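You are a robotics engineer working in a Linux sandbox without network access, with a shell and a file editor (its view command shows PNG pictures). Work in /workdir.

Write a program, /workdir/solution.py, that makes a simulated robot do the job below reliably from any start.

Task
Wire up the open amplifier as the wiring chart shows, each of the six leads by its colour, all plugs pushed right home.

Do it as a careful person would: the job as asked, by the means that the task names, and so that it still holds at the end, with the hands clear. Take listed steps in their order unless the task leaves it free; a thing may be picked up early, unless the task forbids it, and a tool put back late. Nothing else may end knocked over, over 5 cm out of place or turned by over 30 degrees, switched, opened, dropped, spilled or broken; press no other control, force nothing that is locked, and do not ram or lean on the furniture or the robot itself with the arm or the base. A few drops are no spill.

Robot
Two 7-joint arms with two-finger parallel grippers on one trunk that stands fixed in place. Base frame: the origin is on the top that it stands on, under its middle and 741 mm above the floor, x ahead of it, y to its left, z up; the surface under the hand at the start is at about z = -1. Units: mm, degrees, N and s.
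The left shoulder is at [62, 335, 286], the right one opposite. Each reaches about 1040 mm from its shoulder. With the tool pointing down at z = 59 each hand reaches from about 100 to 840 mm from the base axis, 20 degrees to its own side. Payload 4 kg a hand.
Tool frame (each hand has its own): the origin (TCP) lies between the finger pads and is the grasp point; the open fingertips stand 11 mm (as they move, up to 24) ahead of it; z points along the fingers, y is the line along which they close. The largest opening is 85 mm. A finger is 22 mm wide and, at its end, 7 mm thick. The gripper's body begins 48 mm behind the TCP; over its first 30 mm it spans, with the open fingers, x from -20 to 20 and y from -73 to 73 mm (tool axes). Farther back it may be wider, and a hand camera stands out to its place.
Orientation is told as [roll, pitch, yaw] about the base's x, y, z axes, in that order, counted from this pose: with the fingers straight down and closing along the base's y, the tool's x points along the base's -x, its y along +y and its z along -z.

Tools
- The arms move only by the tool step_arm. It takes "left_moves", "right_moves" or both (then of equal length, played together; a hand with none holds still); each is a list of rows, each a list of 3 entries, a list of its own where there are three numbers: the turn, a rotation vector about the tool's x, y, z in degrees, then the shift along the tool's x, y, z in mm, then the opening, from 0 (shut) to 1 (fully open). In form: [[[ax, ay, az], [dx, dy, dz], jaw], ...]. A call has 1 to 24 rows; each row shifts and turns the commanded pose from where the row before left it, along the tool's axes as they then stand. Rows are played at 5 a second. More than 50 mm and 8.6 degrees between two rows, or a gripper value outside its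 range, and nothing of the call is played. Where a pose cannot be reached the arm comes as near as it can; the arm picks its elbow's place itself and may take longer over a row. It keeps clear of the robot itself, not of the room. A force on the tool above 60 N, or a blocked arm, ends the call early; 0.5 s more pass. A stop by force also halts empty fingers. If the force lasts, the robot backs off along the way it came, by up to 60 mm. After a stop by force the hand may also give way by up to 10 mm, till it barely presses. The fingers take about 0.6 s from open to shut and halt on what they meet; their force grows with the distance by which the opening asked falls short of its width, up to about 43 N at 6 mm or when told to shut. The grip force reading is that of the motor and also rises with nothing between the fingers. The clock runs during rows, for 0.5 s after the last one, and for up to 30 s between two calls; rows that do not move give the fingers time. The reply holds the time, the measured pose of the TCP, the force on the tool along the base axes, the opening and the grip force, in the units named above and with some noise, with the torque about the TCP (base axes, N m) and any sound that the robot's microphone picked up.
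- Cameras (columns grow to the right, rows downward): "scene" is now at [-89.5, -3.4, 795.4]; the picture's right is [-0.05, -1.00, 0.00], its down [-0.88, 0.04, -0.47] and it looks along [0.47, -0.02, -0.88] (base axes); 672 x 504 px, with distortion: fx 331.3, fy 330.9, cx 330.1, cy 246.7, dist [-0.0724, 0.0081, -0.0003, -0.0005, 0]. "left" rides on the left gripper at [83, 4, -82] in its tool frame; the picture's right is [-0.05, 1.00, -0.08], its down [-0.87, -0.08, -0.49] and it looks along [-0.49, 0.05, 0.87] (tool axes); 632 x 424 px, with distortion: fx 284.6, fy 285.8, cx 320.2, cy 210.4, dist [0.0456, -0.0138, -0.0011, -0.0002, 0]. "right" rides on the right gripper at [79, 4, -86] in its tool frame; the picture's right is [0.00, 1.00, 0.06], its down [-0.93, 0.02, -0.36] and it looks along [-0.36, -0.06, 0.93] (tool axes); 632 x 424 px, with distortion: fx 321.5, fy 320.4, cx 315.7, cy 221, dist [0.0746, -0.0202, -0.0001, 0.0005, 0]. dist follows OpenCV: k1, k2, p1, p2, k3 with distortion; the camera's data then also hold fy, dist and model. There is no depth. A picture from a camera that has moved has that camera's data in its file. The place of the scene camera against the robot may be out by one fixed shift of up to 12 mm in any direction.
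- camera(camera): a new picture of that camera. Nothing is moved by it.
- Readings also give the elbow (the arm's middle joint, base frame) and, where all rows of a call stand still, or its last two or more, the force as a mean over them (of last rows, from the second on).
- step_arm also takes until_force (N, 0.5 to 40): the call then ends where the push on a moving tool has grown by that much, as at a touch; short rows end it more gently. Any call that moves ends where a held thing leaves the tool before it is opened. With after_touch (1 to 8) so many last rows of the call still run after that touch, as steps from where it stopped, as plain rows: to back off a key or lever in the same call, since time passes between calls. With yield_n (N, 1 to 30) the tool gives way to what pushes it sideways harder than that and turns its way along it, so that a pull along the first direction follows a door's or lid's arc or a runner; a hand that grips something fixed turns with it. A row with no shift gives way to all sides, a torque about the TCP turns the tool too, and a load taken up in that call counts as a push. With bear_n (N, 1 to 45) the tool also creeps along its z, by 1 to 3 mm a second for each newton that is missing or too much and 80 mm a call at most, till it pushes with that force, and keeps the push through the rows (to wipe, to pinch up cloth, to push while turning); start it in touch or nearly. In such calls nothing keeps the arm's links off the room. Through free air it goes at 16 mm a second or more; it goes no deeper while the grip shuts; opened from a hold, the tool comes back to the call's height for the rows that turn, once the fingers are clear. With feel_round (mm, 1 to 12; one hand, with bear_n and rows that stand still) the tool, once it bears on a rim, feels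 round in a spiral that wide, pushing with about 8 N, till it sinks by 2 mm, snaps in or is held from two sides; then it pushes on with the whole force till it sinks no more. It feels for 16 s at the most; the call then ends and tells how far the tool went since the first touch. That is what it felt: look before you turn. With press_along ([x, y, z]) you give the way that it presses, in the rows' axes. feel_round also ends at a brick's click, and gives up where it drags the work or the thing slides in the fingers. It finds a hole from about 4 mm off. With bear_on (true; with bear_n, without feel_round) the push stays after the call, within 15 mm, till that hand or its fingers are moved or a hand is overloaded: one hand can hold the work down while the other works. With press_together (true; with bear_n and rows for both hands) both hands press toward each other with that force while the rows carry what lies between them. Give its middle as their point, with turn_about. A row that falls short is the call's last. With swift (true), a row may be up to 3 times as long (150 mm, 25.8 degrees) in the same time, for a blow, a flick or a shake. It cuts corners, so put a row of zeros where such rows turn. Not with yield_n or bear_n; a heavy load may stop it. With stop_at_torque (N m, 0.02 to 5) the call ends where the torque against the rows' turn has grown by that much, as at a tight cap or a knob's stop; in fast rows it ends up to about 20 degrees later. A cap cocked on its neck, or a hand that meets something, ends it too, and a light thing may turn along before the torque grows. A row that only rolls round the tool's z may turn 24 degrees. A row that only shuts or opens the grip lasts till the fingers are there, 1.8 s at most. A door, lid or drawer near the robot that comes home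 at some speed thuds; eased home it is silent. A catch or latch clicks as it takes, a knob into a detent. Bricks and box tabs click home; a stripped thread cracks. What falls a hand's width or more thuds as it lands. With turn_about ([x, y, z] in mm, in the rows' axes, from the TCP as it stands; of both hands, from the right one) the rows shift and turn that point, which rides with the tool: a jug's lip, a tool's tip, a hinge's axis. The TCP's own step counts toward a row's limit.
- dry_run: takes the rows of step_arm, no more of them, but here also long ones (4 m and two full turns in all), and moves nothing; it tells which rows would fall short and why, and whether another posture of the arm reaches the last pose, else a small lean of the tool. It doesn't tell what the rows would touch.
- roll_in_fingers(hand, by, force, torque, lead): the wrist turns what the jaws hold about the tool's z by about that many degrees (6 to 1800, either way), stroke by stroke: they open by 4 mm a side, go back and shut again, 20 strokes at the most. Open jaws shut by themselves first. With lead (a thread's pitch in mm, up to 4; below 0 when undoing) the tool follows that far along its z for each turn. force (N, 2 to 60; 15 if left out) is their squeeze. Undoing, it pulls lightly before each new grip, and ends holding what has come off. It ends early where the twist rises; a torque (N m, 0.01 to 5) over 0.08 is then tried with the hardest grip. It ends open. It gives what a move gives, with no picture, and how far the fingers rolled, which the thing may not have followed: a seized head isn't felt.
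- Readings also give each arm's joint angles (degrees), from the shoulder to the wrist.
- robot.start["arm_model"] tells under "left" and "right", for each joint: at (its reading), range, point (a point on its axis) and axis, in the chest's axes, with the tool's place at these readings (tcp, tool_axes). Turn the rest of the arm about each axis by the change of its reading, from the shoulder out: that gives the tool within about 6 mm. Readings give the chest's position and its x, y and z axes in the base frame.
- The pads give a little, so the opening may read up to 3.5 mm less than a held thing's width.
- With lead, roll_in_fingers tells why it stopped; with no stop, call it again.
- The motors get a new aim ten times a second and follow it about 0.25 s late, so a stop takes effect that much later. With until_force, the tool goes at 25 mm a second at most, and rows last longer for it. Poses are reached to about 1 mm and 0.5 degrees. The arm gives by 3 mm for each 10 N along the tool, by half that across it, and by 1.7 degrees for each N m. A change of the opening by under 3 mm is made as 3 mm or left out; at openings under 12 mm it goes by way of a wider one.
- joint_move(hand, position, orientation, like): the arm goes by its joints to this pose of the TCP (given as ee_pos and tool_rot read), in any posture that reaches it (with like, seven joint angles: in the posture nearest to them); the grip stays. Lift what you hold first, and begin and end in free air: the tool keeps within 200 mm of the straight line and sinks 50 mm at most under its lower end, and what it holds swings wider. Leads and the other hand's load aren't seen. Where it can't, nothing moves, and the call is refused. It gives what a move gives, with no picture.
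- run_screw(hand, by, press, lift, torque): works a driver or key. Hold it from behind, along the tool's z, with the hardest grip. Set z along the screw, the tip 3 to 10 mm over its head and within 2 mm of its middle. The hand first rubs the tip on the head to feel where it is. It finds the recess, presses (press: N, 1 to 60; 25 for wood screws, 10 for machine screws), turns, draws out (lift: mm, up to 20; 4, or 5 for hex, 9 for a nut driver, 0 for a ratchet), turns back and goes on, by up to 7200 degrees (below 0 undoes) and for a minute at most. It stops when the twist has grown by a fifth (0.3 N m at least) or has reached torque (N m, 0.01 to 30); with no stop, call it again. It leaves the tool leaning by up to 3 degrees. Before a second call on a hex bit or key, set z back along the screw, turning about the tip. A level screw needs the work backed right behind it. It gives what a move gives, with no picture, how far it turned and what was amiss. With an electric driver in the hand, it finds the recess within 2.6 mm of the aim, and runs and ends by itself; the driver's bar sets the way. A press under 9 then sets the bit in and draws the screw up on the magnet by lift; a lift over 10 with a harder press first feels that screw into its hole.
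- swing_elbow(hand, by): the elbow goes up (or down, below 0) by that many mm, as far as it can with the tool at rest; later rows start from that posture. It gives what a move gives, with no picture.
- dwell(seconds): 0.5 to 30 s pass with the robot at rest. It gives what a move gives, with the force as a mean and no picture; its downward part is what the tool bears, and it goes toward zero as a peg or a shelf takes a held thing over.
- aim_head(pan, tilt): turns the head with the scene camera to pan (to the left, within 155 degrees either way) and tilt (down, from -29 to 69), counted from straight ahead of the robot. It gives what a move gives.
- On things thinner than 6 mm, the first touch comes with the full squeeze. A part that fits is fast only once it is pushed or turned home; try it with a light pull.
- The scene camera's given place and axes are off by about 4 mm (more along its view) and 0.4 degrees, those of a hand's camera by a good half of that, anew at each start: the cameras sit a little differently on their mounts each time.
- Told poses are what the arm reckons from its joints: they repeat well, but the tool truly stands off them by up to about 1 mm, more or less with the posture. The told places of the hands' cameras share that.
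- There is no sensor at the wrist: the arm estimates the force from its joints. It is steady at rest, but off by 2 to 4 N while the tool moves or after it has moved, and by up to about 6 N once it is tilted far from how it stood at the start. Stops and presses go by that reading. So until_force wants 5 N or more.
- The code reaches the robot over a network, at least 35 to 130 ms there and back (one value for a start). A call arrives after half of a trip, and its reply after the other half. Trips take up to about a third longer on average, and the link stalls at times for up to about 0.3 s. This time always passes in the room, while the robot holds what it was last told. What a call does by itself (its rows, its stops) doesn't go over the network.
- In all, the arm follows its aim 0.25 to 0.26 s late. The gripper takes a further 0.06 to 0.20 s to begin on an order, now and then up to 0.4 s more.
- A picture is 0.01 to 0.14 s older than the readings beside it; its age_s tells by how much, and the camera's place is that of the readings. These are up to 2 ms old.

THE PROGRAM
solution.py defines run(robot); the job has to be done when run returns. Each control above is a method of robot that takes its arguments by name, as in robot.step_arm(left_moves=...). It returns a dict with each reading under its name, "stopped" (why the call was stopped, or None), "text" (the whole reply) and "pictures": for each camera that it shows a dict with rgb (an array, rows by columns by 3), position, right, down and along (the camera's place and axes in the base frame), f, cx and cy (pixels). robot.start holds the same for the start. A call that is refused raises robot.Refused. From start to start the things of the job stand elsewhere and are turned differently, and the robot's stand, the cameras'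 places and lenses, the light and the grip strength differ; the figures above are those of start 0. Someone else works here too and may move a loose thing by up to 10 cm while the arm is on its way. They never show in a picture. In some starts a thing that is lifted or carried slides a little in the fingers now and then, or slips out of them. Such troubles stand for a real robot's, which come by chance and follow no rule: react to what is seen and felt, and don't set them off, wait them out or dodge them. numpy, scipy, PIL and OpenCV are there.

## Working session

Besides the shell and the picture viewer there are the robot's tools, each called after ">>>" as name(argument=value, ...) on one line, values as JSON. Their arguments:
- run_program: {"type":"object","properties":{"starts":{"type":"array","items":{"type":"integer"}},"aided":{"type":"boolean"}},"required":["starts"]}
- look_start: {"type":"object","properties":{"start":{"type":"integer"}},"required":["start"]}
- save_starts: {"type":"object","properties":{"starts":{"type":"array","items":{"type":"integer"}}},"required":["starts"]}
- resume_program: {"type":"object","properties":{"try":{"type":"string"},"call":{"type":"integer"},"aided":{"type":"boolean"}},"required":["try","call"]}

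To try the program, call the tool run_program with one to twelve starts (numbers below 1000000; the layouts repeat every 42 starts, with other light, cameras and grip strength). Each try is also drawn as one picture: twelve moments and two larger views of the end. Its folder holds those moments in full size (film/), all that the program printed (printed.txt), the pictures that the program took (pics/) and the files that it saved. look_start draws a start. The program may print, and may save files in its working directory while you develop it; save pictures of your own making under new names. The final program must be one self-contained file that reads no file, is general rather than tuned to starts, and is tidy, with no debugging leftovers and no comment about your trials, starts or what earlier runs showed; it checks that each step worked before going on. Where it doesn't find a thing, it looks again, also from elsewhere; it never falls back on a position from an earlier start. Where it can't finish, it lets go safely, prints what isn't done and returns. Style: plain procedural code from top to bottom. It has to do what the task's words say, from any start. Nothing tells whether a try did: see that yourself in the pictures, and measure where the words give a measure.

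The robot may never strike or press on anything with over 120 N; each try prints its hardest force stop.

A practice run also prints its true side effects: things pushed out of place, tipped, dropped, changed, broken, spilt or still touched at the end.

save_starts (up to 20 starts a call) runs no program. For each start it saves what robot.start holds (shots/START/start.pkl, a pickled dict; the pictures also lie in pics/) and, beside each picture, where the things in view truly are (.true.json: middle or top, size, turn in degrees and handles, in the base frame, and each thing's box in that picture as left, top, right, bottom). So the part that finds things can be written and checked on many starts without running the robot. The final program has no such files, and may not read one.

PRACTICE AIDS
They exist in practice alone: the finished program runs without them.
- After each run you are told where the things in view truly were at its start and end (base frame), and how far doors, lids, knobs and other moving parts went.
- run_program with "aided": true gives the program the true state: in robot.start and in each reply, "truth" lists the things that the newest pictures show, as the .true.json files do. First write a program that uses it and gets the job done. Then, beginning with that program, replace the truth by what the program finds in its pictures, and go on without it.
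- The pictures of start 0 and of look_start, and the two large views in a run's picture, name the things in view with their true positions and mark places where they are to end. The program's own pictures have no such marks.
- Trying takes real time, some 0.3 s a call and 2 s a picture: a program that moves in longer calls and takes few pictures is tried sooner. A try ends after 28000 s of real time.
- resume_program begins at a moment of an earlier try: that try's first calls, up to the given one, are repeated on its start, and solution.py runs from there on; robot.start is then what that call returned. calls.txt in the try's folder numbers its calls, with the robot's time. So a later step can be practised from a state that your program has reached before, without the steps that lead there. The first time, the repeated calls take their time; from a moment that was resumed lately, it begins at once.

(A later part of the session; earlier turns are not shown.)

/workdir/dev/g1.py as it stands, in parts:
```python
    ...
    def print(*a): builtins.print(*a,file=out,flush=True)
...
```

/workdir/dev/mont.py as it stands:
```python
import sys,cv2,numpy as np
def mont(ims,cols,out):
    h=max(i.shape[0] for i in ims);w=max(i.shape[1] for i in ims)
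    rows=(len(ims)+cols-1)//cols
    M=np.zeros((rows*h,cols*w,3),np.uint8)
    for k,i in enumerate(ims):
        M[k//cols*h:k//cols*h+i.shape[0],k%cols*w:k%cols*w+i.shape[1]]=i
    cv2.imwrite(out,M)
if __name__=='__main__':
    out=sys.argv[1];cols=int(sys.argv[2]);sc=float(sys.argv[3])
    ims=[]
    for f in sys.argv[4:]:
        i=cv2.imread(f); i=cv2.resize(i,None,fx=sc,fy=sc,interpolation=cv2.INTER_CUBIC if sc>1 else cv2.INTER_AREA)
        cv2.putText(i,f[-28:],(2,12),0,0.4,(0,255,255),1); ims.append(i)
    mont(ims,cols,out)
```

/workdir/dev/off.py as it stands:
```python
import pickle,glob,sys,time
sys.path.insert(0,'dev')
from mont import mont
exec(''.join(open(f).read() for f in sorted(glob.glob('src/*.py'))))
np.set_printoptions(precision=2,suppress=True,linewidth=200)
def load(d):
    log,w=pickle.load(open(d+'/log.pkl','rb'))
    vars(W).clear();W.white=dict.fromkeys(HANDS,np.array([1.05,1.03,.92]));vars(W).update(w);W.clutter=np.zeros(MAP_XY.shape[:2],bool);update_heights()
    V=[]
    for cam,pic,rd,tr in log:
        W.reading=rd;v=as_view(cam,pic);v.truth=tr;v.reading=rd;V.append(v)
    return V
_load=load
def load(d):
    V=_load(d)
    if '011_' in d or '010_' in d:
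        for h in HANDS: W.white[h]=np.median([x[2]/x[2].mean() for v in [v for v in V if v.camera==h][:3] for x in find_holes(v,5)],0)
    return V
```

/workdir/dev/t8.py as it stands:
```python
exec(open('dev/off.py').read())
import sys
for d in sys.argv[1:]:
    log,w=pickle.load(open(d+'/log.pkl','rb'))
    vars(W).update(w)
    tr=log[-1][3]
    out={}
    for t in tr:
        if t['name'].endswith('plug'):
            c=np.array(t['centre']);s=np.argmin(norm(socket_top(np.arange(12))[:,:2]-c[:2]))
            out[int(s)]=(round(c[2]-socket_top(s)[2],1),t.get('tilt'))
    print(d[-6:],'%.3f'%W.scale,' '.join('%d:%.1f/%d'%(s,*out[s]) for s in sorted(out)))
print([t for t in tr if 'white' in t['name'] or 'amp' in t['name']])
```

>>> run_program(starts=[42,43,44,45,46,47,48,49,50,51,52,53], aided=true)

```text
start 42: the program ran to its end; ended at 2671 s after 1550 calls; force stops 1, the hardest at 61 N; side effects: none; picture: runs/021_start42/film.png
truly, at the start (base frame, mm): yellow lead middle [219.0, 217.0, 2.0]; yellow plug middle [190.0, 173.0, 5.0], turned 163.0 degrees; yellow plug middle [180.0, 138.0, 5.0], turned -49.0 degrees; red lead middle [103.0, -96.0, 1.0]; red plug middle [110.0, -8.0, 5.0], turned 142.0 degrees; red plug middle [99.0, -64.0, 5.0], turned -132.0 degrees; white lead middle [355.0, 295.0, 2.0]; white plug middle [391.0, 230.0, 5.0], turned 87.0 degrees; white plug middle [429.0, 251.0, 5.0], turned -138.0 degrees; green lead middle [308.0, -272.0, 2.0]; green plug middle [271.0, -236.0, 5.0], turned -37.0 degrees; green plug middle [341.0, -173.0, 5.0], turned 20.0 degrees; blue lead middle [500.0, 327.0, 2.0]; blue plug middle [449.0, 311.0, 5.0], turned -180.0 degrees; blue plug middle [476.0, 232.0, 5.0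], turned 138.0 degrees; purple lead middle [379.0, -297.0, 2.0]
truly, at the end (base frame, mm): yellow lead middle [262.0, 123.0, 69.0]; yellow plug middle [267.0, 105.0, 56.0], turned 78.0 degrees; yellow plug middle [308.0, 151.0, 56.0], turned 33.0 degrees; red lead middle [100.0, -108.0, 2.0]; red plug middle [72.0, -25.0, 5.0], turned 168.0 degrees; red plug middle [96.0, -56.0, 5.0], turned -138.0 degrees; white lead middle [219.0, 219.0, 72.0]; white plug middle [220.0, 188.0, 53.0], turned -126.0 degrees; white plug middle [263.0, 238.0, 53.0], turned 175.0 degrees; green lead middle [116.0, 176.0, 35.0]; green plug middle [142.0, 118.0, 53.0], turned 83.0 degrees; green plug middle [101.0, 195.0, 6.0], turned -119.0 degrees; blue lead middle [152.0, 38.0, 74.0]; blue plug middle [123.0, 77.0, 56.0], turned -81.0 degrees; blue plug middle [194.0, 21.0, 56.0], turned 95.0 degrees; purple lead middle [123.0, 37.0, 73.0]
Not done: the red lead is not plugged into POWER DC.
Not done: the red lead is not plugged into SUPPLY DC.
Not done: the green lead is not plugged into TONE OUT.

start 43: the program ran to its end; ended at 1070 s after 604 calls; force stops 0; side effects: none; picture: runs/021_start43/film.png
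truly, at the start (base frame, mm): yellow lead middle [149.0, 197.0, -1.0]; yellow plug middle [151.0, 111.0, 3.0], turned 69.0 degrees; yellow plug middle [245.0, 175.0, 3.0], turned -120.0 degrees; red lead middle [255.0, -382.0, -1.0]; red plug middle [215.0, -304.0, 3.0], turned 3.0 degrees; red plug middle [278.0, -315.0, 3.0], turned -163.0 degrees; white lead middle [366.0, 278.0, -1.0]; white plug middle [370.0, 200.0, 3.0], turned 27.0 degrees; white plug middle [440.0, 222.0, 3.0], turned -139.0 degrees; green lead middle [383.0, -305.0, -1.0]; green plug middle [312.0, -285.0, 3.0], turned -158.0 degrees; green plug middle [323.0, -240.0, 3.0], turned 60.0 degrees; blue lead middle [543.0, 324.0, -1.0]; blue plug middle [476.0, 262.0, 3.0], turned -36.0 degrees; blue plug middle [581.0, 246.0, 3.0], turned -168.0 degrees; purple lead middle [497.0, -329.0, -1.0]
truly, at the end (base frame, mm): yellow lead middle [400.0, 53.0, 125.0]; yellow plug middle [398.0, 75.0, 56.0], turned -143.0 degrees; yellow plug middle [400.0, 11.0, 56.0], turned -46.0 degrees; red lead middle [340.0, -56.0, 101.0]; red plug middle [401.0, -43.0, 56.0], turned 173.0 degrees; red plug middle [342.0, -67.0, 56.0], turned 155.0 degrees; white lead middle [272.0, 74.0, 77.0]; white plug middle [304.0, 42.0, 53.0], turned -8.0 degrees; white plug middle [303.0, 111.0, 53.0], turned 129.0 degrees; green lead middle [324.0, -65.0, 87.0]; green plug middle [294.0, -68.0, 53.0], turned 60.0 degrees; green plug middle [305.0, -8.0, 53.0], turned -77.0 degrees; blue lead middle [343.0, -77.0, 98.0]; blue plug middle [402.0, -106.0, 56.0], turned -124.0 degrees; blue plug middle [308.0, -113.0, 56.0], turned -14.0 degrees; purple lead middle [349.0, -154.0, 126.0]

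start 44: the program ran to its end; ended at 2361 s after 1428 calls; force stops 1, the hardest at 62 N; side effects: none; picture: runs/021_start44/film.png
truly, at the start (base frame, mm): yellow lead middle [372.0, 285.0, -4.0]; yellow plug middle [310.0, 255.0, 0.0], turned -34.0 degrees; yellow plug middle [333.0, 209.0, 0.0], turned 96.0 degrees; red lead middle [160.0, -196.0, -4.0]; red plug middle [101.0, -154.0, 0.0], turned -149.0 degrees; red plug middle [170.0, -105.0, 0.0], turned -7.0 degrees; white lead middle [406.0, 279.0, -1.0]; white plug middle [435.0, 203.0, 0.0], turned -1.0 degrees; white plug middle [416.0, 210.0, 0.0], turned 3.0 degrees; green lead middle [316.0, -320.0, -4.0]; green plug middle [308.0, -223.0, 0.0], turned 132.0 degrees; green plug middle [363.0, -280.0, 0.0], turned -172.0 degrees; blue lead middle [456.0, 307.0, -4.0]; blue plug middle [468.0, 223.0, 0.0], turned -172.0 degrees; blue plug middle [493.0, 249.0, 0.0], turned 14.0 degrees; purple lead middle [450.0, -336.0, -4.0]
truly, at the end (base frame, mm): yellow lead middle [349.0, 11.0, 93.0]; yellow plug middle [339.0, 21.0, 51.0], turned -111.0 degrees; yellow plug middle [346.0, -42.0, 51.0], turned -180.0 degrees; red lead middle [305.0, -98.0, 98.0]; red plug middle [297.0, -122.0, 52.0], turned 164.0 degrees; red plug middle [352.0, -93.0, 51.0], turned -42.0 degrees; white lead middle [216.0, 13.0, 72.0]; white plug middle [244.0, 47.0, 48.0], turned -54.0 degrees; white plug middle [251.0, -20.0, 48.0], turned -169.0 degrees; green lead middle [292.0, -102.0, 93.0]; green plug middle [251.0, -127.0, 49.0], turned 55.0 degrees; green plug middle [257.0, -68.0, 48.0], turned -99.0 degrees; blue lead middle [299.0, -181.0, 100.0]; blue plug middle [359.0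, -154.0, 51.0], turned 28.0 degrees; blue plug middle [269.0, -169.0, 51.0], turned -36.0 degrees; purple lead middle [311.0, -172.0, 86.0]

start 45: the program ran to its end; ended at 1589 s after 908 calls; force stops 0; side effects: none; picture: runs/021_start45/film.png
truly, at the start (base frame, mm): yellow lead middle [87.0, 139.0, -6.0]; yellow plug middle [112.0, 54.0, -3.0], turned 40.0 degrees; yellow plug middle [156.0, 110.0, -3.0], turned 31.0 degrees; red lead middle [268.0, -293.0, -2.0]; red plug middle [202.0, -229.0, -3.0], turned 42.0 degrees; red plug middle [246.0, -243.0, -1.0], turned 20.0 degrees; white lead middle [259.0, 293.0, -6.0]; white plug middle [245.0, 232.0, -3.0], turned -129.0 degrees; white plug middle [327.0, 222.0, -3.0], turned 58.0 degrees; green lead middle [358.0, -297.0, -2.0]; green plug middle [344.0, -201.0, -3.0], turned 3.0 degrees; green plug middle [309.0, -296.0, -3.0], turned 34.0 degrees; blue lead middle [397.0, 332.0, -6.0]; blue plug middle [352.0, 262.0, -3.0], turned -16.0 degrees; blue plug middle [453.0, 271.0, -3.0], turned -128.0 degrees; purple lead middle [392.0, -281.0, -6.0]
truly, at the end (base frame, mm): yellow lead middle [394.0, 83.0, 71.0]; yellow plug middle [397.0, 33.0, 47.0], turned -56.0 degrees; yellow plug middle [411.0, 92.0, 47.0], turned 168.0 degrees; red lead middle [331.0, 5.0, 68.0]; red plug middle [385.0, -16.0, 47.0], turned 136.0 degrees; red plug middle [325.0, -23.0, 47.0], turned 135.0 degrees; white lead middle [357.0, 115.0, 107.0]; white plug middle [333.0, 147.0, 45.0], turned 163.0 degrees; white plug middle [318.0, 85.0, 45.0], turned -156.0 degrees; green lead middle [313.0, 10.0, 106.0]; green plug middle [307.0, 40.0, 45.0], turned 106.0 degrees; green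 plug middle [282.0, -13.0, 45.0], turned -57.0 degrees; blue lead middle [303.0, -67.0, 84.0]; blue plug middle [284.0, -57.0, 47.0], turned -25.0 degrees; blue plug middle [371.0, -73.0, 47.0], turned 96.0 degrees; purple lead middle [314.0, -129.0, 65.0]

start 46: the program ran to its end; ended at 1173 s after 682 calls; force stops 0; side effects: none; picture: runs/021_start46/film.png
truly, at the start (base frame, mm): yellow lead middle [206.0, 319.0, -1.0]; yellow plug middle [124.0, 261.0, 3.0], turned -44.0 degrees; yellow plug middle [225.0, 251.0, 3.0], turned 133.0 degrees; red lead middle [143.0, -186.0, -1.0]; red plug middle [85.0, -126.0, 3.0], turned 173.0 degrees; red plug middle [177.0, -106.0, 3.0], turned 57.0 degrees; white lead middle [391.0, 288.0, -1.0]; white plug middle [344.0, 237.0, 3.0], turned 151.0 degrees; white plug middle [376.0, 203.0, 3.0], turned 0.0 degrees; green lead middle [337.0, -259.0, -1.0]; green plug middle [292.0, -203.0, 3.0], turned 111.0 degrees; green plug middle [346.0, -168.0, 3.0], turned 28.0 degrees; blue lead middle [446.0, 324.0, 1.0]; blue plug middle [417.0, 235.0, 3.0], turned -12.0 degrees; blue plug middle [510.0, 277.0, 3.0], turned 21.0 degrees; purple lead middle [428.0, -286.0, -1.0]
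truly, at the end (base frame, mm): yellow lead middle [389.0, 72.0, 79.0]; yellow plug middle [365.0, 41.0, 49.0], turned -85.0 degrees; yellow plug middle [367.0, 97.0, 49.0], turned -131.0 degrees; red lead middle [325.0, -4.0, 110.0]; red plug middle [310.0, -25.0, 49.0], turned 136.0 degrees; red plug middle [363.0, -6.0, 49.0], turned 33.0 degrees; white lead middle [279.0, 111.0, 121.0]; white plug middle [283.0, 73.0, 47.0], turned -21.0 degrees; white plug middle [285.0, 134.0, 47.0], turned -36.0 degrees; green lead middle [298.0, -7.0, 104.0]; green plug middle [268.0, -23.0, 47.0], turned -69.0 degrees; green plug middle [281.0, 29.0, 47.0], turned 119.0 degrees; blue lead middle [330.0, -32.0, 100.0]; blue plug middle [278.0, -63.0, 49.0], turned -169.0 degrees; blue plug middle [362.0, -62.0, 49.0], turned -12.0 degrees; purple lead middle [311.0, -121.0, 65.0]

start 47: the program ran to its end; ended at 2696 s after 1631 calls; force stops 0; side effects: none; picture: runs/021_start47/film.png
truly, at the start (base frame, mm): yellow lead middle [142.0, 204.0, 1.0]; yellow plug middle [176.0, 114.0, 5.0], turned 30.0 degrees; yellow plug middle [204.0, 182.0, 5.0], turned -135.0 degrees; red lead middle [122.0, -188.0, 1.0]; red plug middle [168.0, -111.0, 5.0], turned 130.0 degrees; red plug middle [201.0, -184.0, 5.0], turned -50.0 degrees; white lead middle [308.0, 319.0, 1.0]; white plug middle [296.0, 240.0, 5.0], turned -148.0 degrees; white plug middle [353.0, 254.0, 4.0], turned 29.0 degrees; green lead middle [371.0, -295.0, 2.0]; green plug middle [328.0, -223.0, 4.0], turned 17.0 degrees; green plug middle [369.0, -217.0, 4.0], turned 20.0 degrees; blue lead middle [537.0, 348.0, 1.0]; blue plug middle [461.0, 303.0, 5.0], turned -38.0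 degrees; blue plug middle [543.0, 262.0, 5.0], turned 159.0 degrees; purple lead middle [427.0, -284.0, 2.0]
truly, at the end (base frame, mm): yellow lead middle [474.0, 62.0, 61.0]; yellow plug middle [451.0, 93.0, 41.0], turned 34.0 degrees; yellow plug middle [467.0, 10.0, 38.0], turned 113.0 degrees; red lead middle [361.0, -34.0, 85.0]; red plug middle [343.0, -21.0, 56.0], turned -43.0 degrees; red plug middle [403.0, -3.0, 58.0], turned 66.0 degrees; white lead middle [294.0, 146.0, 102.0]; white plug middle [319.0, 156.0, 54.0], turned -167.0 degrees; white plug middle [315.0, 88.0, 54.0], turned 63.0 degrees; green lead middle [315.0, -12.0, 91.0]; green plug middle [312.0, 39.0, 54.0], turned -79.0 degrees; green plug middle [296.0, -19.0, 54.0], turned -71.0 degrees; blue lead middle [341.0, -31.0, 97.0]; blue plug middle [399.0, -64.0, 56.0], turned -143.0 degrees; blue plug middle [306.0, -64.0, 56.0], turned -13.0 degrees; purple lead middle [345.0, -133.0, 104.0]
Not done: the yellow lead is not plugged into MAINS AC.
Not done: the yellow lead is not plugged into SUPPLY AC.

start 48: the program ran to its end; ended at 3222 s after 1778 calls; force stops 0; side effects: none; picture: runs/021_start48/film.png
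truly, at the start (base frame, mm): yellow lead middle [180.0, 288.0, -7.0]; yellow plug middle [125.0, 229.0, -3.0], turned -25.0 degrees; yellow plug middle [197.0, 214.0, -3.0], turned -162.0 degrees; red lead middle [82.0, -178.0, -6.0]; red plug middle [101.0, -125.0, -3.0], turned -51.0 degrees; red plug middle [126.0, -105.0, -3.0], turned 153.0 degrees; white lead middle [285.0, 315.0, -7.0]; white plug middle [288.0, 239.0, -3.0], turned 144.0 degrees; white plug middle [326.0, 248.0, -3.0], turned 177.0 degrees; green lead middle [456.0, -250.0, -5.0]; green plug middle [390.0, -187.0, -3.0], turned 49.0 degrees; green plug middle [415.0, -257.0, -3.0], turned 41.0 degrees; blue lead middle [455.0, 303.0, -6.0]; blue plug middle [436.0, 221.0, -3.0], turned -23.0 degrees; blue plug middle [423.0, 261.0, -3.0], turned 176.0 degrees; purple lead middle [506.0, -208.0, -5.0]
truly, at the end (base frame, mm): yellow lead middle [355.0, 79.0, 57.0]; yellow plug middle [363.0, 127.0, 43.0], turned 56.0 degrees; yellow plug middle [374.0, 72.0, 42.0], turned 140.0 degrees; red lead middle [292.0, -39.0, 40.0]; red plug middle [215.0, -3.0, -3.0], turned -90.0 degrees; red plug middle [335.0, -3.0, 43.0], turned -12.0 degrees; white lead middle [272.0, 126.0, 51.0]; white plug middle [277.0, 143.0, 41.0], turned -96.0 degrees; white plug middle [288.0, 85.0, 40.0], turned 104.0 degrees; green lead middle [324.0, 11.0, 65.0]; green plug middle [296.0, 42.0, 40.0], turned -65.0 degrees; green plug middle [295.0, -11.0, 41.0], turned -63.0 degrees; blue lead middle [341.0, -29.0, 49.0]; blue plug middle [313.0, -48.0, 43.0], turned -94.0 degrees; blue plug middle [393.0, -27.0, 43.0], turned 43.0 degrees; purple lead middle [362.0, -48.0, 84.0]
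Not done: the red lead is not plugged into SUPPLY DC.

start 49: the program ran to its end; ended at 1909 s after 1074 calls; force stops 0; side effects: none; picture: runs/021_start49/film.png
truly, at the start (base frame, mm): yellow lead middle [11.0, 200.0, -7.0]; yellow plug middle [37.0, 110.0, -3.0], turned 160.0 degrees; yellow plug middle [79.0, 182.0, -3.0], turned 29.0 degrees; red lead middle [162.0, -323.0, -7.0]; red plug middle [138.0, -260.0, -3.0], turned 2.0 degrees; red plug middle [160.0, -239.0, -3.0], turned 19.0 degrees; white lead middle [233.0, 309.0, -7.0]; white plug middle [267.0, 215.0, -3.0], turned 38.0 degrees; white plug middle [293.0, 288.0, -3.0], turned 32.0 degrees; green lead middle [252.0, -309.0, -7.0]; green plug middle [231.0, -242.0, -3.0], turned -28.0 degrees; green plug middle [298.0, -229.0, -3.0], turned 93.0 degrees; blue lead middle [352.0, 384.0, -7.0]; blue plug middle [319.0, 299.0, -3.0], turned -7.0 degrees; blue plug middle [401.0, 324.0, -3.0], turned -168.0 degrees; purple lead middle [392.0, -346.0, -7.0]
truly, at the end (base frame, mm): yellow lead middle [261.0, 60.0, 56.0]; yellow plug middle [271.0, 46.0, 45.0], turned -95.0 degrees; yellow plug middle [267.0, 106.0, 46.0], turned -153.0 degrees; red lead middle [229.0, -36.0, 76.0]; red plug middle [220.0, -27.0, 45.0], turned -20.0 degrees; red plug middle [274.0, -3.0, 45.0], turned 100.0 degrees; white lead middle [211.0, 104.0, 74.0]; white plug middle [178.0, 135.0, 43.0], turned -164.0 degrees; white plug middle [182.0, 72.0, 43.0], turned -26.0 degrees; green lead middle [163.0, 21.0, 94.0]; green plug middle [185.0, 26.0, 43.0], turned -4.0 degrees; green plug middle [177.0, -30.0, 43.0], turned -106.0 degrees; blue lead middle [230.0, -77.0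, 115.0]; blue plug middle [278.0, -61.0, 46.0], turned 106.0 degrees; blue plug middle [191.0, -71.0, 45.0], turned 59.0 degrees; purple lead middle [237.0, -124.0, 57.0]

start 50: the program ran to its end; ended at 1717 s after 1033 calls; force stops 1, the hardest at 62 N; side effects: none; picture: runs/021_start50/film.png
truly, at the start (base frame, mm): yellow lead middle [78.0, 662.0, 0.0]; yellow plug middle [58.0, 590.0, 4.0], turned 15.0 degrees; yellow plug middle [132.0, 589.0, 4.0], turned -147.0 degrees; red lead middle [165.0, 137.0, 0.0]; red plug middle [124.0, 215.0, 4.0], turned -175.0 degrees; red plug middle [229.0, 204.0, 4.0], turned -29.0 degrees; white lead middle [346.0, 768.0, 0.0]; white plug middle [299.0, 720.0, 4.0], turned -24.0 degrees; white plug middle [322.0, 679.0, 4.0], turned 156.0 degrees; green lead middle [349.0, 102.0, 1.0]; green plug middle [283.0, 154.0, 4.0], turned 55.0 degrees; green plug middle [322.0, 176.0, 4.0], turned 23.0 degrees; blue lead middle [453.0, 781.0, 0.0]; blue plug middle [416.0, 750.0, 4.0], turned -173.0 degrees; blue plug middle [444.0, 681.0, 4.0], turned 152.0 degrees; purple lead middle [390.0, 110.0, 2.0]
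truly, at the end (base frame, mm): yellow lead middle [370.0, 365.0, 67.0]; yellow plug middle [391.0, 266.0, 16.0], turned 106.0 degrees; yellow plug middle [342.0, 468.0, 58.0], turned -163.0 degrees; red lead middle [336.0, 385.0, 89.0]; red plug middle [286.0, 389.0, 57.0], turned -180.0 degrees; red plug middle [345.0, 416.0, 57.0], turned -98.0 degrees; white lead middle [216.0, 519.0, 82.0]; white plug middle [241.0, 566.0, 54.0], turned 59.0 degrees; white plug middle [245.0, 497.0, 54.0], turned 75.0 degrees; green lead middle [238.0, 386.0, 77.0]; green plug middle [239.0, 386.0, 54.0], turned 141.0 degrees; green plug middle [248.0, 447.0, 54.0], turned -114.0 degrees; blue lead middle [300.0, 382.0, 94.0]; blue plug middle [255.0, 342.0, 57.0], turned -82.0 degrees; blue plug middle [349.0, 353.0, 57.0], turned 10.0 degrees; purple lead middle [298.0, 284.0, 100.0]
Not done: the yellow lead is not plugged into MAINS AC.
Not done: the yellow lead is not plugged into SUPPLY AC.

start 51: the program ran to its end; ended at 1560 s after 972 calls; force stops 0; side effects: none; picture: runs/021_start51/film.png
truly, at the start (base frame, mm): yellow lead middle [175.0, 303.0, -3.0]; yellow plug middle [156.0, 225.0, 0.0], turned 16.0 degrees; yellow plug middle [240.0, 243.0, 0.0], turned 129.0 degrees; red lead middle [122.0, -162.0, -3.0]; red plug middle [117.0, -75.0, 0.0], turned 159.0 degrees; red plug middle [160.0, -104.0, 0.0], turned -4.0 degrees; white lead middle [295.0, 279.0, -3.0]; white plug middle [311.0, 210.0, 0.0], turned -145.0 degrees; white plug middle [369.0, 228.0, 0.0], turned -127.0 degrees; green lead middle [322.0, -277.0, -3.0]; green plug middle [358.0, -233.0, 0.0], turned -79.0 degrees; green plug middle [331.0, -196.0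, 0.0], turned -26.0 degrees; blue lead middle [392.0, 318.0, -3.0]; blue plug middle [357.0, 261.0, 0.0], turned 179.0 degrees; blue plug middle [435.0, 231.0, 0.0], turned -174.0 degrees; purple lead middle [429.0, -280.0, -3.0]
truly, at the end (base frame, mm): yellow lead middle [327.0, 65.0, 71.0]; yellow plug middle [342.0, 116.0, 48.0], turned -124.0 degrees; yellow plug middle [352.0, 58.0, 48.0], turned 24.0 degrees; red lead middle [309.0, -25.0, 80.0]; red plug middle [360.0, 10.0, 48.0], turned 120.0 degrees; red plug middle [310.0, -20.0, 49.0], turned 9.0 degrees; white lead middle [274.0, 112.0, 110.0]; white plug middle [250.0, 135.0, 46.0], turned 139.0 degrees; white plug middle [262.0, 73.0, 46.0], turned -20.0 degrees; green lead middle [239.0, 3.0, 64.0]; green plug middle [269.0, 28.0, 46.0], turned -102.0 degrees; green plug middle [268.0, -28.0, 46.0], turned 18.0 degrees; blue lead middle [352.0, -72.0, 63.0]; blue plug middle [371.0, -46.0, 49.0], turned 158.0 degrees; blue plug middle [287.0, -66.0, 49.0], turned -53.0 degrees; purple lead middle [336.0, -119.0, 75.0]

start 52: the program ran to its end; ended at 1476 s after 880 calls; force stops 0; side effects: none; picture: runs/021_start52/film.png
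truly, at the start (base frame, mm): red lead middle [262.0, -28.0, -3.0]; red plug middle [188.0, -9.0, 1.0], turned -105.0 degrees; red plug middle [238.0, 56.0, 1.0], turned 29.0 degrees; white lead middle [288.0, 558.0, -3.0]; white plug middle [224.0, 483.0, 1.0], turned 121.0 degrees; white plug middle [343.0, 490.0, 1.0], turned -165.0 degrees; green lead middle [409.0, -70.0, 1.0]; green plug middle [341.0, -81.0, 1.0], turned 72.0 degrees; green plug middle [328.0, -27.0, 1.0], turned 72.0 degrees; blue lead middle [377.0, 536.0, -3.0]; blue plug middle [402.0, 453.0, 1.0], turned 42.0 degrees; blue plug middle [434.0, 495.0, 1.0], turned -154.0 degrees; purple lead middle [477.0, -95.0, -2.0]; purple plug middle [452.0, -33.0, 1.0], turned 166.0 degrees; purple plug middle [514.0, -14.0, 1.0], turned 15.0 degrees; open amplifier middle [335.0, 245.0, 26.0], turned -89.0 degrees
truly, at the end (base frame, mm): yellow lead middle [399.0, 318.0, 94.0]; yellow plug middle [365.0, 331.0, 51.0], turned -174.0 degrees; yellow plug middle [367.0, 271.0, 50.0], turned -67.0 degrees; red lead middle [327.0, 225.0, 59.0]; red plug middle [312.0, 199.0, 50.0], turned 115.0 degrees; red plug middle [368.0, 221.0, 50.0], turned 81.0 degrees; white lead middle [275.0, 351.0, 100.0]; white plug middle [278.0, 300.0, 48.0], turned -43.0 degrees; white plug middle [276.0, 365.0, 48.0], turned -65.0 degrees; green lead middle [268.0, 238.0, 60.0]; green plug middle [268.0, 198.0, 48.0], turned 162.0 degrees; green plug middle [278.0, 254.0, 48.0], turned -2.0 degrees; blue lead middle [318.0, 187.0, 70.0]; blue plug middle [369.0, 163.0, 50.0], turned -131.0 degrees; blue plug middle [281.0, 156.0, 50.0], turned -88.0 degrees; purple lead middle [303.0, 128.0, 101.0]

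start 53: the program ran to its end; ended at 4000 s after 3061 calls; force stops 1, the hardest at 66 N; side effects: wa amp was pushed out of place; picture: runs/021_start53/film.png
truly, at the start (base frame, mm): yellow lead middle [354.0, 396.0, -7.0]; yellow plug middle [303.0, 339.0, -4.0], turned -39.0 degrees; yellow plug middle [364.0, 318.0, -4.0], turned -172.0 degrees; red lead middle [229.0, -214.0, -7.0]; red plug middle [185.0, -126.0, -4.0], turned -174.0 degrees; red plug middle [301.0, -167.0, -4.0], turned -11.0 degrees; white lead middle [405.0, 376.0, -7.0]; white plug middle [390.0, 293.0, -4.0], turned 6.0 degrees; white plug middle [438.0, 309.0, -4.0], turned -158.0 degrees; green lead middle [357.0, -242.0, -7.0]; green plug middle [358.0, -163.0, -4.0], turned 150.0 degrees; green plug middle [397.0, -173.0, -4.0], turned -5.0 degrees; blue lead middle [515.0, 335.0, -7.0]; blue plug middle [571.0, 268.0, -4.0], turned 76.0 degrees; blue plug middle [564.0, 313.0, -4.0], turned 13.0 degrees; purple lead middle [383.0, -302.0, -6.0]
truly, at the end (base frame, mm): yellow lead middle [213.0, -139.0, 50.0]; yellow plug middle [205.0, -176.0, 43.0], turned 44.0 degrees; yellow plug middle [150.0, -151.0, 23.0], turned -23.0 degrees; red lead middle [478.0, -267.0, 4.0]; red plug middle [551.0, -271.0, -3.0], turned -159.0 degrees; red plug middle [489.0, -208.0, -2.0], turned -55.0 degrees; white lead middle [381.0, 240.0, -2.0]; white plug middle [403.0, 183.0, -4.0], turned 113.0 degrees; white plug middle [426.0, 305.0, -4.0], turned 31.0 degrees; green lead middle [349.0, -107.0, 19.0]; green plug middle [314.0, -65.0, 42.0], turned -43.0 degrees; green plug middle [349.0, -217.0, -4.0], turned 149.0 degrees; blue lead middle [311.0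, 57.0, 38.0]; blue plug middle [307.0, 116.0, -3.0], turned -108.0 degrees; blue plug middle [308.0, -24.0, 43.0], turned 156.0 degrees; purple lead middle [84.0, -173.0, 2.0]
Not done: the white lead is not plugged into PLAYER OUT.
Not done: the white lead is not plugged into TONE IN.
Not done: the blue lead is not plugged into POWER A.
Not done: the blue lead is not plugged into SPEAKERS A.
Not done: the purple lead is not plugged into POWER B.
Not done: the purple lead is not plugged into SPEAKERS B.
```

```bash
cd /workdir; python dev/t8.py runs/021_start* 2>&1 | cut -c1-220; for s in 42 43 44 45 46 47 48 49 50 51 52 53; do f=runs/021_start$s/log.txt; echo "$s pushT $(grep -c 'PUSH [0-9]* True' $f) pushF $(grep -c 'PUSH [0-9]* False' $f) takeF $(grep -c 'take_up FAILED' $f) take $(grep -c 'take_up' $f) noroute $(grep -c 'route None' $f) pull $(grep -c 'PULL' $f) aside $(grep -c ASIDE $f) travelF $(grep -c 'travel failed' $f) insp $(grep -c INSPECT $f) pop $(grep -c 'heard.*pop' $f) thud $(grep -c 'heard.*thud' $f) stop $(grep -c STOP $f)"; done
```

```text
tart42 1.025 0:9.1/0 1:9.1/0 3:-37.9/86 5:12.1/1 6:-38.9/90 7:12.1/1 8:12.1/0 10:12.1/0 11:-38.9/90
tart43 1.070 0:8.7/0 1:8.7/0 2:8.7/0 3:8.7/0 4:11.7/2 5:11.7/1 7:11.7/1 8:11.7/1 9:11.7/1 10:11.7/0
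tart44 1.049 0:8.3/0 1:8.3/0 2:8.3/0 3:9.3/0 4:12.3/1 5:11.3/0 7:11.3/1 8:11.3/0 9:11.3/0 10:11.3/1
tart45 1.013 0:8.4/1 1:8.4/0 2:8.4/0 3:8.4/0 4:10.4/0 5:10.4/1 7:10.4/0 8:10.4/1 9:10.4/1 10:10.4/0
tart46 0.944 0:8.2/0 1:8.2/0 2:8.2/0 3:8.2/0 4:10.2/0 5:10.2/1 7:10.2/1 8:10.2/0 9:10.2/1 10:10.2/1
tart47 1.057 0:9.8/1 1:9.8/0 2:9.8/0 3:9.8/0 4:11.8/0 5:11.8/0 7:-3.2/51 9:13.8/0 10:11.8/0
tart48 0.939 0:8.8/0 1:7.8/0 2:7.8/0 3:8.8/1 4:10.8/2 5:10.8/1 7:10.8/1 8:9.8/1 10:10.8/0
tart49 0.995 0:7.8/0 1:7.8/0 2:7.8/0 3:7.8/0 4:9.8/0 5:9.8/0 7:10.8/0 8:9.8/0 9:9.8/0 10:10.8/0
tart50 1.075 0:8.3/0 1:8.3/0 2:8.3/0 3:8.3/0 4:11.3/0 5:11.3/0 8:12.3/3 9:11.3/0 10:11.3/0 11:-29.7/45
tart51 0.980 0:7.8/0 1:7.8/0 2:7.8/0 3:7.8/0 4:10.8/1 5:10.8/1 7:9.8/1 8:9.8/0 9:9.8/0 10:10.8/0
tart52 1.005 0:9.1/0 1:9.1/0 2:9.1/0 3:9.1/0 4:11.1/0 5:11.1/0 7:12.1/0 8:11.1/1 9:11.1/0 10:11.1/1
tart53 0.942 0:-34.6/88 6:-8.6/90 7:-35.6/90 9:11.4/2 10:10.4/0 11:-35.6/90
[{'name': 'white lead', 'centre': [381.0, 240.0, -2.0], 'corners': [[346.0, 229.0, -5.0], [368.0, 170.0, -5.0], [444.0, 273.0, -5.0], [437.0, 288.0, -4.0]], 'top_z': 9.0}, {'name': 'white plug', 'centre': [403.0, 183.0, 
42 pushT 11 pushF 8 takeF 15 take 46 noroute 0 pull 2 aside 4 travelF 1 insp 2 pop 2 thud 2 stop 4
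43 pushT 12 pushF 0 takeF 0 take 14 noroute 0 pull 0 aside 0 travelF 0 insp 0 pop 0 thud 0 stop 0
44 pushT 13 pushF 7 takeF 2 take 41 noroute 0 pull 1 aside 3 travelF 0 insp 1 pop 1 thud 0 stop 2
45 pushT 15 pushF 1 takeF 1 take 23 noroute 1 pull 3 aside 1 travelF 0 insp 1 pop 3 thud 2 stop 3
46 pushT 12 pushF 1 takeF 1 take 18 noroute 0 pull 0 aside 0 travelF 0 insp 0 pop 0 thud 0 stop 0
47 pushT 13 pushF 13 takeF 0 take 35 noroute 0 pull 3 aside 4 travelF 0 insp 0 pop 3 thud 0 stop 0
48 pushT 16 pushF 7 takeF 12 take 55 noroute 0 pull 5 aside 5 travelF 0 insp 3 pop 5 thud 0 stop 0
49 pushT 13 pushF 2 takeF 1 take 28 noroute 1 pull 1 aside 1 travelF 0 insp 0 pop 1 thud 0 stop 1
50 pushT 19 pushF 1 takeF 0 take 16 noroute 0 pull 9 aside 0 travelF 0 insp 0 pop 8 thud 0 stop 3
51 pushT 14 pushF 4 takeF 0 take 23 noroute 0 pull 2 aside 3 travelF 0 insp 0 pop 2 thud 1 stop 0
52 pushT 12 pushF 3 takeF 0 take 19 noroute 0 pull 0 aside 1 travelF 0 insp 0 pop 0 thud 0 stop 0
53 pushT 7 pushF 28 takeF 4 take 47 noroute 1 pull 6 aside 27 travelF 564 insp 15 pop 3 thud 5 stop 1
```

```bash
cd /workdir && grep -v "sight\|refine" runs/021_start53/log.txt | cut -c1-190 | head -90
```

```text
   86   79 study True [364.8  79.2] -6.02 -9.86 0.942 [array([-1.1, -0.2,  1.6]), array([0.5, 1.4, 0.1])] {'white': 2, 'yellow': 2, 'red': 2, 'green': 2, 'blue': 2, 'purple': 2}
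   86   82   pick ('left', '[302. 338.  -4.] h-127 t0 s1.79', 'lean 55 gap 21 cost 7.6 onward 5.9 sock 7')
  100   95 find yellow True #15 ['[303. 339.  -4.] h-130 t0 s1.80', '[362. 318.  -4.] h-79 t0 s1.79'] [([303.0, 339.0, -4.0], 90), ([364.0, 318.0, -4.0], 90)]
  100   96   pick ('left', '[303. 339.  -4.] h-130 t0 s1.80', 'lean 55 gap 21 cost 7.5 onward 5.8 sock 7')
  121  110   take_up [ 2.   0.  34.5] back 19.3 gap 12.0 28.1 tip z 1.75 ([304.0, 339.0, -4.0], 90) call 42
  121  110   route sock 7 side -140 way (59, 197) [ 57.  39.  -0. 124.  61.  40.  27.] 5.8 rank 0/3
  134  134     touch 16 [-0.4  5.   6.9] 10.8 ([396.0, 159.0, 51.0], 1)
  138  140     probe [-0.7 -0.1  5.6] 7.8 ([400.0, 156.0, 49.0], 1)
  142  148   heard snap
  144  150     bear 19 11.3 peak 24.1 [-1.7 -0.1 -3.6] 12.1 ([400.0, 156.0, 42.0], 0)
  144  150   PUSH 7 True left probes 1 shoulder 0 lean 55.0 tip 1.75 err (array([0., 0., 7.]), 1, 0) call 64
  160  163 find yellow True #21 ['[509. 308.   0.] h71 t23 s1.80'] [([400.0, 156.0, 42.0], 0), ([510.0, 310.0, 0.0], 67)]
  160  163   pick ('right', '[509. 308.   0.] h71 t23 s1.80', 'lean 55 gap 21 cost 2.8 onward 0.0 sock 8')
  181  180   take_up [ 2.4 -0.  33.7] back 19.3 gap 12.0 27.6 tip z 7.27 ([511.0, 309.0, -1.0], 71) call 84
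  181  180   route sock 8 side -100 way False [  39.   40.   -0.  119. -106.   23.  -37.] 0.0 rank 0/22
  194  205     touch 16 [-1.1  6.   8.4] 4.7 ([388.0, 103.0, 51.0], 4)
  198  210     probe [-0.6  0.4  7.1] 6.1 ([394.0, 102.0, 50.0], 4)
  206  224     bear 19 None peak 23.3 [-6.7 -0.7 -2.7] 9.7 ([395.0, 106.0, 46.0], 22)
  206  224   PUSH 8 False right probes 1 shoulder 0 lean 55.0 tip 7.27 err (array([4.1, 0.3, 4. ]), 4, 22) call 109
  225  253   pick ('left', '[509. 308.   0.] h71 t23 s1.80', 'lean 55 gap 21 cost 3.6 onward 0.0 sock 8')
  236  262 find yellow True #27 ['[503. 310.   1.] h40 t28 s1.80'] [([400.0, 156.0, 42.0], 0), ([504.0, 311.0, 1.0], 61)]
  236  262   pick ('right', '[503. 310.   1.] h40 t28 s1.80', 'lean 45 gap 21 cost 2.0 onward 0.0 sock 8')
  255  273   take_up [ 6.1  0.  31.8] back 19.3 gap 12.0 27.6 tip z 8.55 ([504.0, 311.0, 1.0], 61) call 134
  255  273   route sock 8 side -30 way False [ 30.  64.   0.  65. -38.  81. -43.] 0.0 rank 0/18
  265  291     touch 16 [-0.1  4.3  8. ] 8.2 ([393.0, 95.0, 51.0], 0)
  268  297     probe [ 0.  -0.5  6.6] 4.3 ([395.0, 100.0, 50.0], 0)
  274  307   heard snap
  276  310     bear 19 14.3 peak 23.1 [-0.5 -0.6 -2.9] 7.7 ([395.0, 100.0, 42.0], 2)
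  276  310   PUSH 8 True right probes 1 shoulder 0 lean 45.0 tip 8.55 err (array([0., 0., 8.]), 0, 2) call 157
  285  318   pick ('left', '[ 300. -168.   -4.] h67 t0 s1.80', 'lean 35 gap 21 cost 6.9 onward 5.5 sock 4')
  307  333 find red True #33 ['[ 184. -127.   -4.] h104 t0 s1.80', '[ 300. -167.   -4.] h65 t0 s1.80'] [([185.0, -126.0, -4.0], 90), ([301.0, -167.0, -4.0], 90)]
  307  335   pick ('left', '[ 300. -167.   -4.] h65 t0 s1.80', 'lean 35 gap 21 cost 6.8 onward 5.5 sock 4')
  325  347   take_up [ 8.6 -0.  31.1] back 19.3 gap 12.0 28.0 tip z 1.0 ([301.0, -167.0, -4.0], 90) call 178
  325  349   route sock 4 side -109 way (144, 197) [72. 63.  0. 77. 30. 88. 23.] 5.9 rank 1/4
  342  380     touch 16 [0.2 4.6 8.6] 5.5 ([331.0, 40.0, 51.0], 2)
  346  386     probe [-0.8  0.4  6.5] 3.2 ([335.0, 40.0, 49.0], 2)
  348  391   heard snap
  350  394     bear 19 6.3 peak 10.0 [-0.6  0.1 -0.1] 6.8 ([335.0, 39.0, 42.0], 1)
  350  394   PUSH 4 True left probes 1 shoulder 0 lean 35.0 tip 1.0 err (array([-0.9,  0.3,  7. ]), 2, 1) call 197
  370  410 find red True #39 ['[236. 163.   1.] h156 t28 s1.80'] [([236.0, 164.0, 1.0], 61), ([335.0, 39.0, 42.0], 1)]
  370  410   pick ('right', '[236. 163.   1.] h156 t28 s1.80', 'lean 40 gap 21 cost 5.1 onward 2.8 sock 9')
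  395  425   take_up [ 7.4 -0.  31.5] back 19.3 gap 12.0 27.7 tip z 9.57 ([236.0, 164.0, 1.0], 61) call 218
  395  425   route sock 9 side -50 way False [ 21.  57.  -0.  89. -52.  67. -35.] 2.8 rank 0/9
  411  460     touch 16 [0.7 3.9 8.3] 10.1 ([387.0, 50.0, 51.0], 0)
  414  466     probe [-0.5 -1.   7.2] 2.0 ([389.0, 54.0, 50.0], 0)
  418  476   heard snap
  421  479     bear 19 14.2 peak 18.4 [-1.3 -1.  -0.9] 7.2 ([389.0, 54.0, 42.0], 3)
  421  479   PUSH 9 True right probes 1 shoulder 0 lean 40.0 tip 9.57 err (array([ 0., -0.,  8.]), 0, 3) call 240
  430  488   pick ('right', '[ 394. -180.   -4.] h75 t0 s1.61', 'lean 55 gap 21 cost 9.2 onward 5.5 sock 2')
  440  496 find green True #45 ['[ 395. -176.   -4.] h74 t0 s1.80', '[ 357. -166.   -4.] h75 t0 s1.79'] [([358.0, -163.0, -4.0], 90), ([397.0, -173.0, -4.0], 90)]
  440  498   pick ('right', '[ 395. -176.   -4.] h74 t0 s1.80', 'lean 55 gap 21 cost 8.6 onward 5.5 sock 2')
  461  512   take_up [ 2. -0. 34.] back 19.3 gap 12.0 28.1 tip z 1.37 ([397.0, -173.0, -4.0], 90) call 258
  461  512   route sock 2 side 100 way (-144, 226) [71. 64. -0. 55. 16. 92. 25.] 5.5 rank 0/34
  483  557     touch 16 [ 0.1  5.2 12.1] 5.4 ([316.0, 96.0, 53.0], 1)
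  486  562     probe [0.4 0.2 9.7] 2.0 ([311.0, 95.0, 50.0], 2)
  491  571   heard snap
  493  574     bear 19 6.5 peak 10.0 [ 0.  -0.1 -1.1] 3.6 ([311.0, 95.0, 40.0], 1)
  493  574   PUSH 2 True right probes 1 shoulder 0 lean 55.0 tip 1.37 err (array([ 0.,  0., 10.]), 2, 1) call 281
  510  587 find green True #51 ['[176.  29.  -3.] h-121 t5 s1.79'] [([176.0, 27.0, -3.0], 84), ([311.0, 95.0, 40.0], 1)]
  510  587   pick ('right', '[176.  29.  -3.] h-121 t5 s1.79', 'lean 55 gap 21 cost 4.8 onward 0.0 sock 3')
  522  600   take_up [ 2.9  0.  33.5] back 19.3 gap 12.0 28.0 tip z 1.98 ([174.0, 22.0, -4.0], 90) call 300
  522  600   route sock 3 side -170 way False [ 83.  38.   0. 127.  84.  33.  27.] 0.0 rank 0/7
  538  632     touch 16 [ 0.4  4.6 16.6] 5.3 ([293.0, 48.0, 53.0], 7)
  541  638     probe [-0.9  0.5 16.4] 9.6 ([294.0, 44.0, 53.0], 10)
  544  644     probe [ 1.7  0.4 16.2] 6.0 ([291.0, 43.0, 53.0], 11)
  547  650     probe [-3.3  0.7 14.6] 1.7 ([296.0, 44.0, 52.0], 10)
  554  662     bear 19 None peak 22.8 [-2.2  0.7 10.2] 7.3 ([296.0, 44.0, 47.0], 7)
  561  674     touch 14 [-13.5   0.2  25.8] 1.8 ([295.0, 44.0, 46.0], 3)
  566  686   heard snap
  568  690     bear 50 13.8 peak 26.5 [-12.5   0.1  18.7] 8.2 ([294.0, 44.0, 40.0], 1)
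  568  690   PUSH 3 True right probes 3 shoulder 1 lean 55.0 tip 1.98 err (array([ 0.,  0., 13.]), 10, 1) call 344
  578  701   pick ('left', '[564. 312.  -4.] h-75 t0 s1.80', 'lean 55 gap 21 cost 6.5 onward 5.4 sock 5')
  593  712 find blue True #57 ['[570. 269.  -4.] h-38 t0 s1.80', '[563. 315.  -4.] h-77 t0 s1.80'] [([571.0, 268.0, -4.0], 90), ([564.0, 313.0, -4.0], 90)]
  593  714   pick ('left', '[563. 315.  -4.] h-77 t0 s1.80', 'lean 55 gap 21 cost 6.4 onward 5.4 sock 5')
  614  725   take_up [ 1.8  0.  34.6] back 19.3 gap 12.0 28.1 tip z 1.76 ([565.0, 313.0, -4.0], 90) call 364
  614  726   route sock 5 side -19 way (-156, 226) [ 43.  55.   0.  77. -13.  81. -17.] 5.4 rank 0/31
  634  764     touch 16 [-0.2  5.   7.7] 6.3 ([299.0, -2.0, 51.0], 0)
  637  771     probe [-0.   0.2  5.8] 4.0 ([301.0, 3.0, 49.0], 0)
  645  790     bear 19 None peak 22.5 [ 2.2  0.2 -3.8] 10.0 ([303.0, 2.0, 46.0], 6)
  645  790   PUSH 5 False left probes 1 shoulder 0 lean 55.0 tip 1.76 err (array([-2.2, -0.3,  3. ]), 0, 6) call 388
  648  802   STAND ASIDE [ 187.1 -148.    31.9]
  659  813 INSPECT #62 set() [-92.5 -55.5]
  659  813   no view left [144.6 -66.4  -3.8]
  659  813   no view right [144.6 -66.4  -3.8]
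  659  813   no view left [144.6 -66.4  -3.8]
  659  813   no view right [144.6 -66.4  -3.8]
  673  824 find blue True #64 ['[ 124. -144.   -4.] h100 t0 s1.75'] [([135.0, -104.0, -3.0], 93), ([124.0, -142.0, -4.0], 90)]
  673  825   pick None
  673  826   move ('left', '[ 124. -144.   -4.] h100 t0 s1.75', 'back 12 lean 0 flip -1 cost 10.1', array([ 171.5, -207.1,   14.4]))
  693  839   take_up [-12.   -0.   18.4] back 12.5 gap 12.0 28.2 tip z 0.94 ([123.0, -142.0, -4.0], 90) call 413
```

```bash
cd /workdir && sed -n 384,398p runs/021_start53/calls.txt | cut -c1-250; grep -v "sight\|refine" runs/021_start53/log.txt | cut -c1-170 | sed -n 91,125p; python - <<'EOF'
exec(open('dev/off.py').read())
V=load('runs/021_start53')
for n in (57,59,60,61,62,63,64):
    print(n,V[n].camera,[(t['name'],t['centre'],t.get('turn')) for t in V[n].truth if 'ampl' in t['name'] or 'yellow plug' in t['name']])
mont([V[n].rgb.astype(np.uint8) for n in (59,60,61,62)],'/tmp/m.png',2) if True else 0
EOF
```

```text
384 641.7 s step_arm
385 642.4 s step_arm
386 643.2 s step_arm
387 643.9 s step_arm
388 644.7 s step_arm
389 648.4 s step_arm
390 649.4 s step_arm
391 649.4 s dry_run
392 652.2 s step_arm
393 655.4 s joint_move
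394 656.6 s step_arm
395 656.6 s camera
396 659.4 s joint_move
397 659.5 s camera
398 663.2 s joint_move
  741  879 find blue True #68 ['[ 178. -195.   -4.] h151 t0 s1.79', '[ 143. -134.   -4.] h85 t0 s1.78'] [([143.0, -134.0, -4.0], 90), ([177.0, -195.0, -3.0], 94)]
  741  880   pick ('left', '[ 178. -195.   -4.] h151 t0 s1.79', 'lean 35 gap 21 cost 10.0 onward 9.0 sock 10')
  744  885   travel failed left [ 138.1   65.4   44.2   80.7    3.1   63.8 -156.3] [ 63.9  70.5   0.   36.9 -20.  101.5 145.3]
  744  885   go_to failed left [ 209.6 -211.9   79.3]
  744  885   take_up FAILED back 19.3 gap 20.8 0.0 tip z 47.67 ([143.0, -134.0, -4.0], 90) call 435
  784  913   pick ('right', '[ 178. -195.   -4.] h151 t0 s1.79', 'lean 55 gap 21 cost 10.3 onward 8.2 sock 5')
  808  933 find blue True #73 ['[ 178. -195.   -4.] h151 t0 s1.80', '[ 143. -135.   -4.] h85 t0 s1.79'] [([143.0, -134.0, -4.0], 90), ([177.0, -195.0, -3.0], 94)]
  808  935   pick ('right', '[ 178. -195.   -4.] h151 t0 s1.80', 'lean 55 gap 21 cost 10.3 onward 8.2 sock 5')
  822  944   take_up [ 2.1 -0.  34.3] back 19.3 gap 12.0 28.0 tip z 1.47 ([177.0, -195.0, -3.0], 94) call 468
  822  945   route sock 5 side 20 way (-132, 226) [ 51.  47.  -0.  99. -19.  66. -18.] 8.2 rank 0/20
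  837  979     touch 16 [-0.3  4.8  6.9] 10.1 ([187.0, -28.0, 51.0], 4)
  840  989     probe [ 1.  -0.2  6.8] 12.3 ([186.0, -23.0, 51.0], 5)
  843 1000     probe [ 2.6 -0.2  6.9] 9.2 ([188.0, -23.0, 51.0], 4)
  846 1011     probe [-2.4 -0.9  4.8] 7.7 ([183.0, -23.0, 49.0], 5)
  850 1031   heard snap
  853 1036     bear 19 10.5 peak 22.6 [-2.  -0.7 -3.9] 11.0 ([183.0, -24.0, 42.0], 3)
  853 1036   PUSH 5 True right probes 3 shoulder 0 lean 55.0 tip 1.47 err (array([3.2, 0.1, 9. ]), 5, 3) call 498
  909 1236 find blue False #85 [] [([236.0, -499.0, 342.0], 2), ([287.0, -467.0, 471.0], 49)]
  909 1238   PULL ('left', 5, np.float64(55.0), np.float64(13.760809754701645))
  925 1274   take_standing False 0.0
  958 1376   no view right [  47.1 -146.7   -3.8]
  958 1376   no view left [  47.1 -146.7   -3.8]
  968 1417 find blue False #92 [] [([226.0, -496.0, 343.0], 3), ([279.0, -469.0, 472.0], 50)]
  968 1419   PULL ('left', 5, np.float64(55.0), np.float64(18.048335801805468))
  983 1458   take_standing False 0.0
 1018 1559   no view right [  47.1 -146.7   -3.8]
 1018 1559   no view left [  47.1 -146.7   -3.8]
 1028 1595 find blue False #99 [] [([230.0, -496.0, 344.0], 2), ([283.0, -467.0, 473.0], 50)]
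 1028 1596   PULL ('right', 5, np.float64(50.0), np.float64(18.195924053962354))
 1047 1659   take_standing False 21.6
 1091 1841 find blue False #107 [] [([287.0, -465.0, 468.0], 50)]
 1091 1843   PULL ('left', 5, np.float64(55.0), np.float64(19.705396983926313))
 1107 1880   take_standing False 0.0
 1108 1892   heard pop
 1134 1973   heard thud, thud, thud
57 left [('yellow plug', [400.0, 156.0, 42.0], None), ('yellow plug', [395.0, 100.0, 42.0], None)]
59 left [('yellow plug', [400.0, 156.0, 42.0], None), ('yellow plug', [395.0, 100.0, 42.0], None)]
60 left [('yellow plug', [400.0, 156.0, 42.0], None), ('yellow plug', [395.0, 100.0, 42.0], None)]
61 left [('yellow plug', [332.0, 83.0, 42.0], None), ('yellow plug', [307.0, 33.0, 42.0], None)]
62 left [('yellow plug', [332.0, 83.0, 42.0], None), ('yellow plug', [307.0, 33.0, 42.0], None)]
63 right [('yellow plug', [332.0, 83.0, 42.0], None), ('yellow plug', [307.0, 33.0, 42.0], None)]
64 right [('yellow plug', [332.0, 83.0, 42.0], None), ('yellow plug', [307.0, 33.0, 42.0], None)]Traceback (most recent call last):
  File "<stdin>", line 5, in <module>
  File "/workdir/dev/mont.py", line 4, in mont
    rows=(len(ims)+cols-1)//cols
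          ~~~~~~~~^~~~~
TypeError: unsupported operand type(s) for +: 'int' and 'str'
```

```bash
cd /workdir && cat dev/mont.py; python - <<'EOF'
exec(open('dev/off.py').read())
V=load('runs/021_start53')
import inspect
cv2.imwrite('/tmp/m.png',np.vstack([np.hstack([V[n].rgb for n in r]) for r in ((59,60),(61,62))])[...,::-1].astype(np.uint8))
EOF
```

```text
import sys,cv2,numpy as np
def mont(ims,cols,out):
    h=max(i.shape[0] for i in ims);w=max(i.shape[1] for i in ims)
    rows=(len(ims)+cols-1)//cols
    M=np.zeros((rows*h,cols*w,3),np.uint8)
    for k,i in enumerate(ims):
        M[k//cols*h:k//cols*h+i.shape[0],k%cols*w:k%cols*w+i.shape[1]]=i
    cv2.imwrite(out,M)
if __name__=='__main__':
    out=sys.argv[1];cols=int(sys.argv[2]);sc=float(sys.argv[3])
    ims=[]
    for f in sys.argv[4:]:
        i=cv2.imread(f); i=cv2.resize(i,None,fx=sc,fy=sc,interpolation=cv2.INTER_CUBIC if sc>1 else cv2.INTER_AREA)
        cv2.putText(i,f[-28:],(2,12),0,0.4,(0,255,255),1); ims.append(i)
    mont(ims,cols,out)
```

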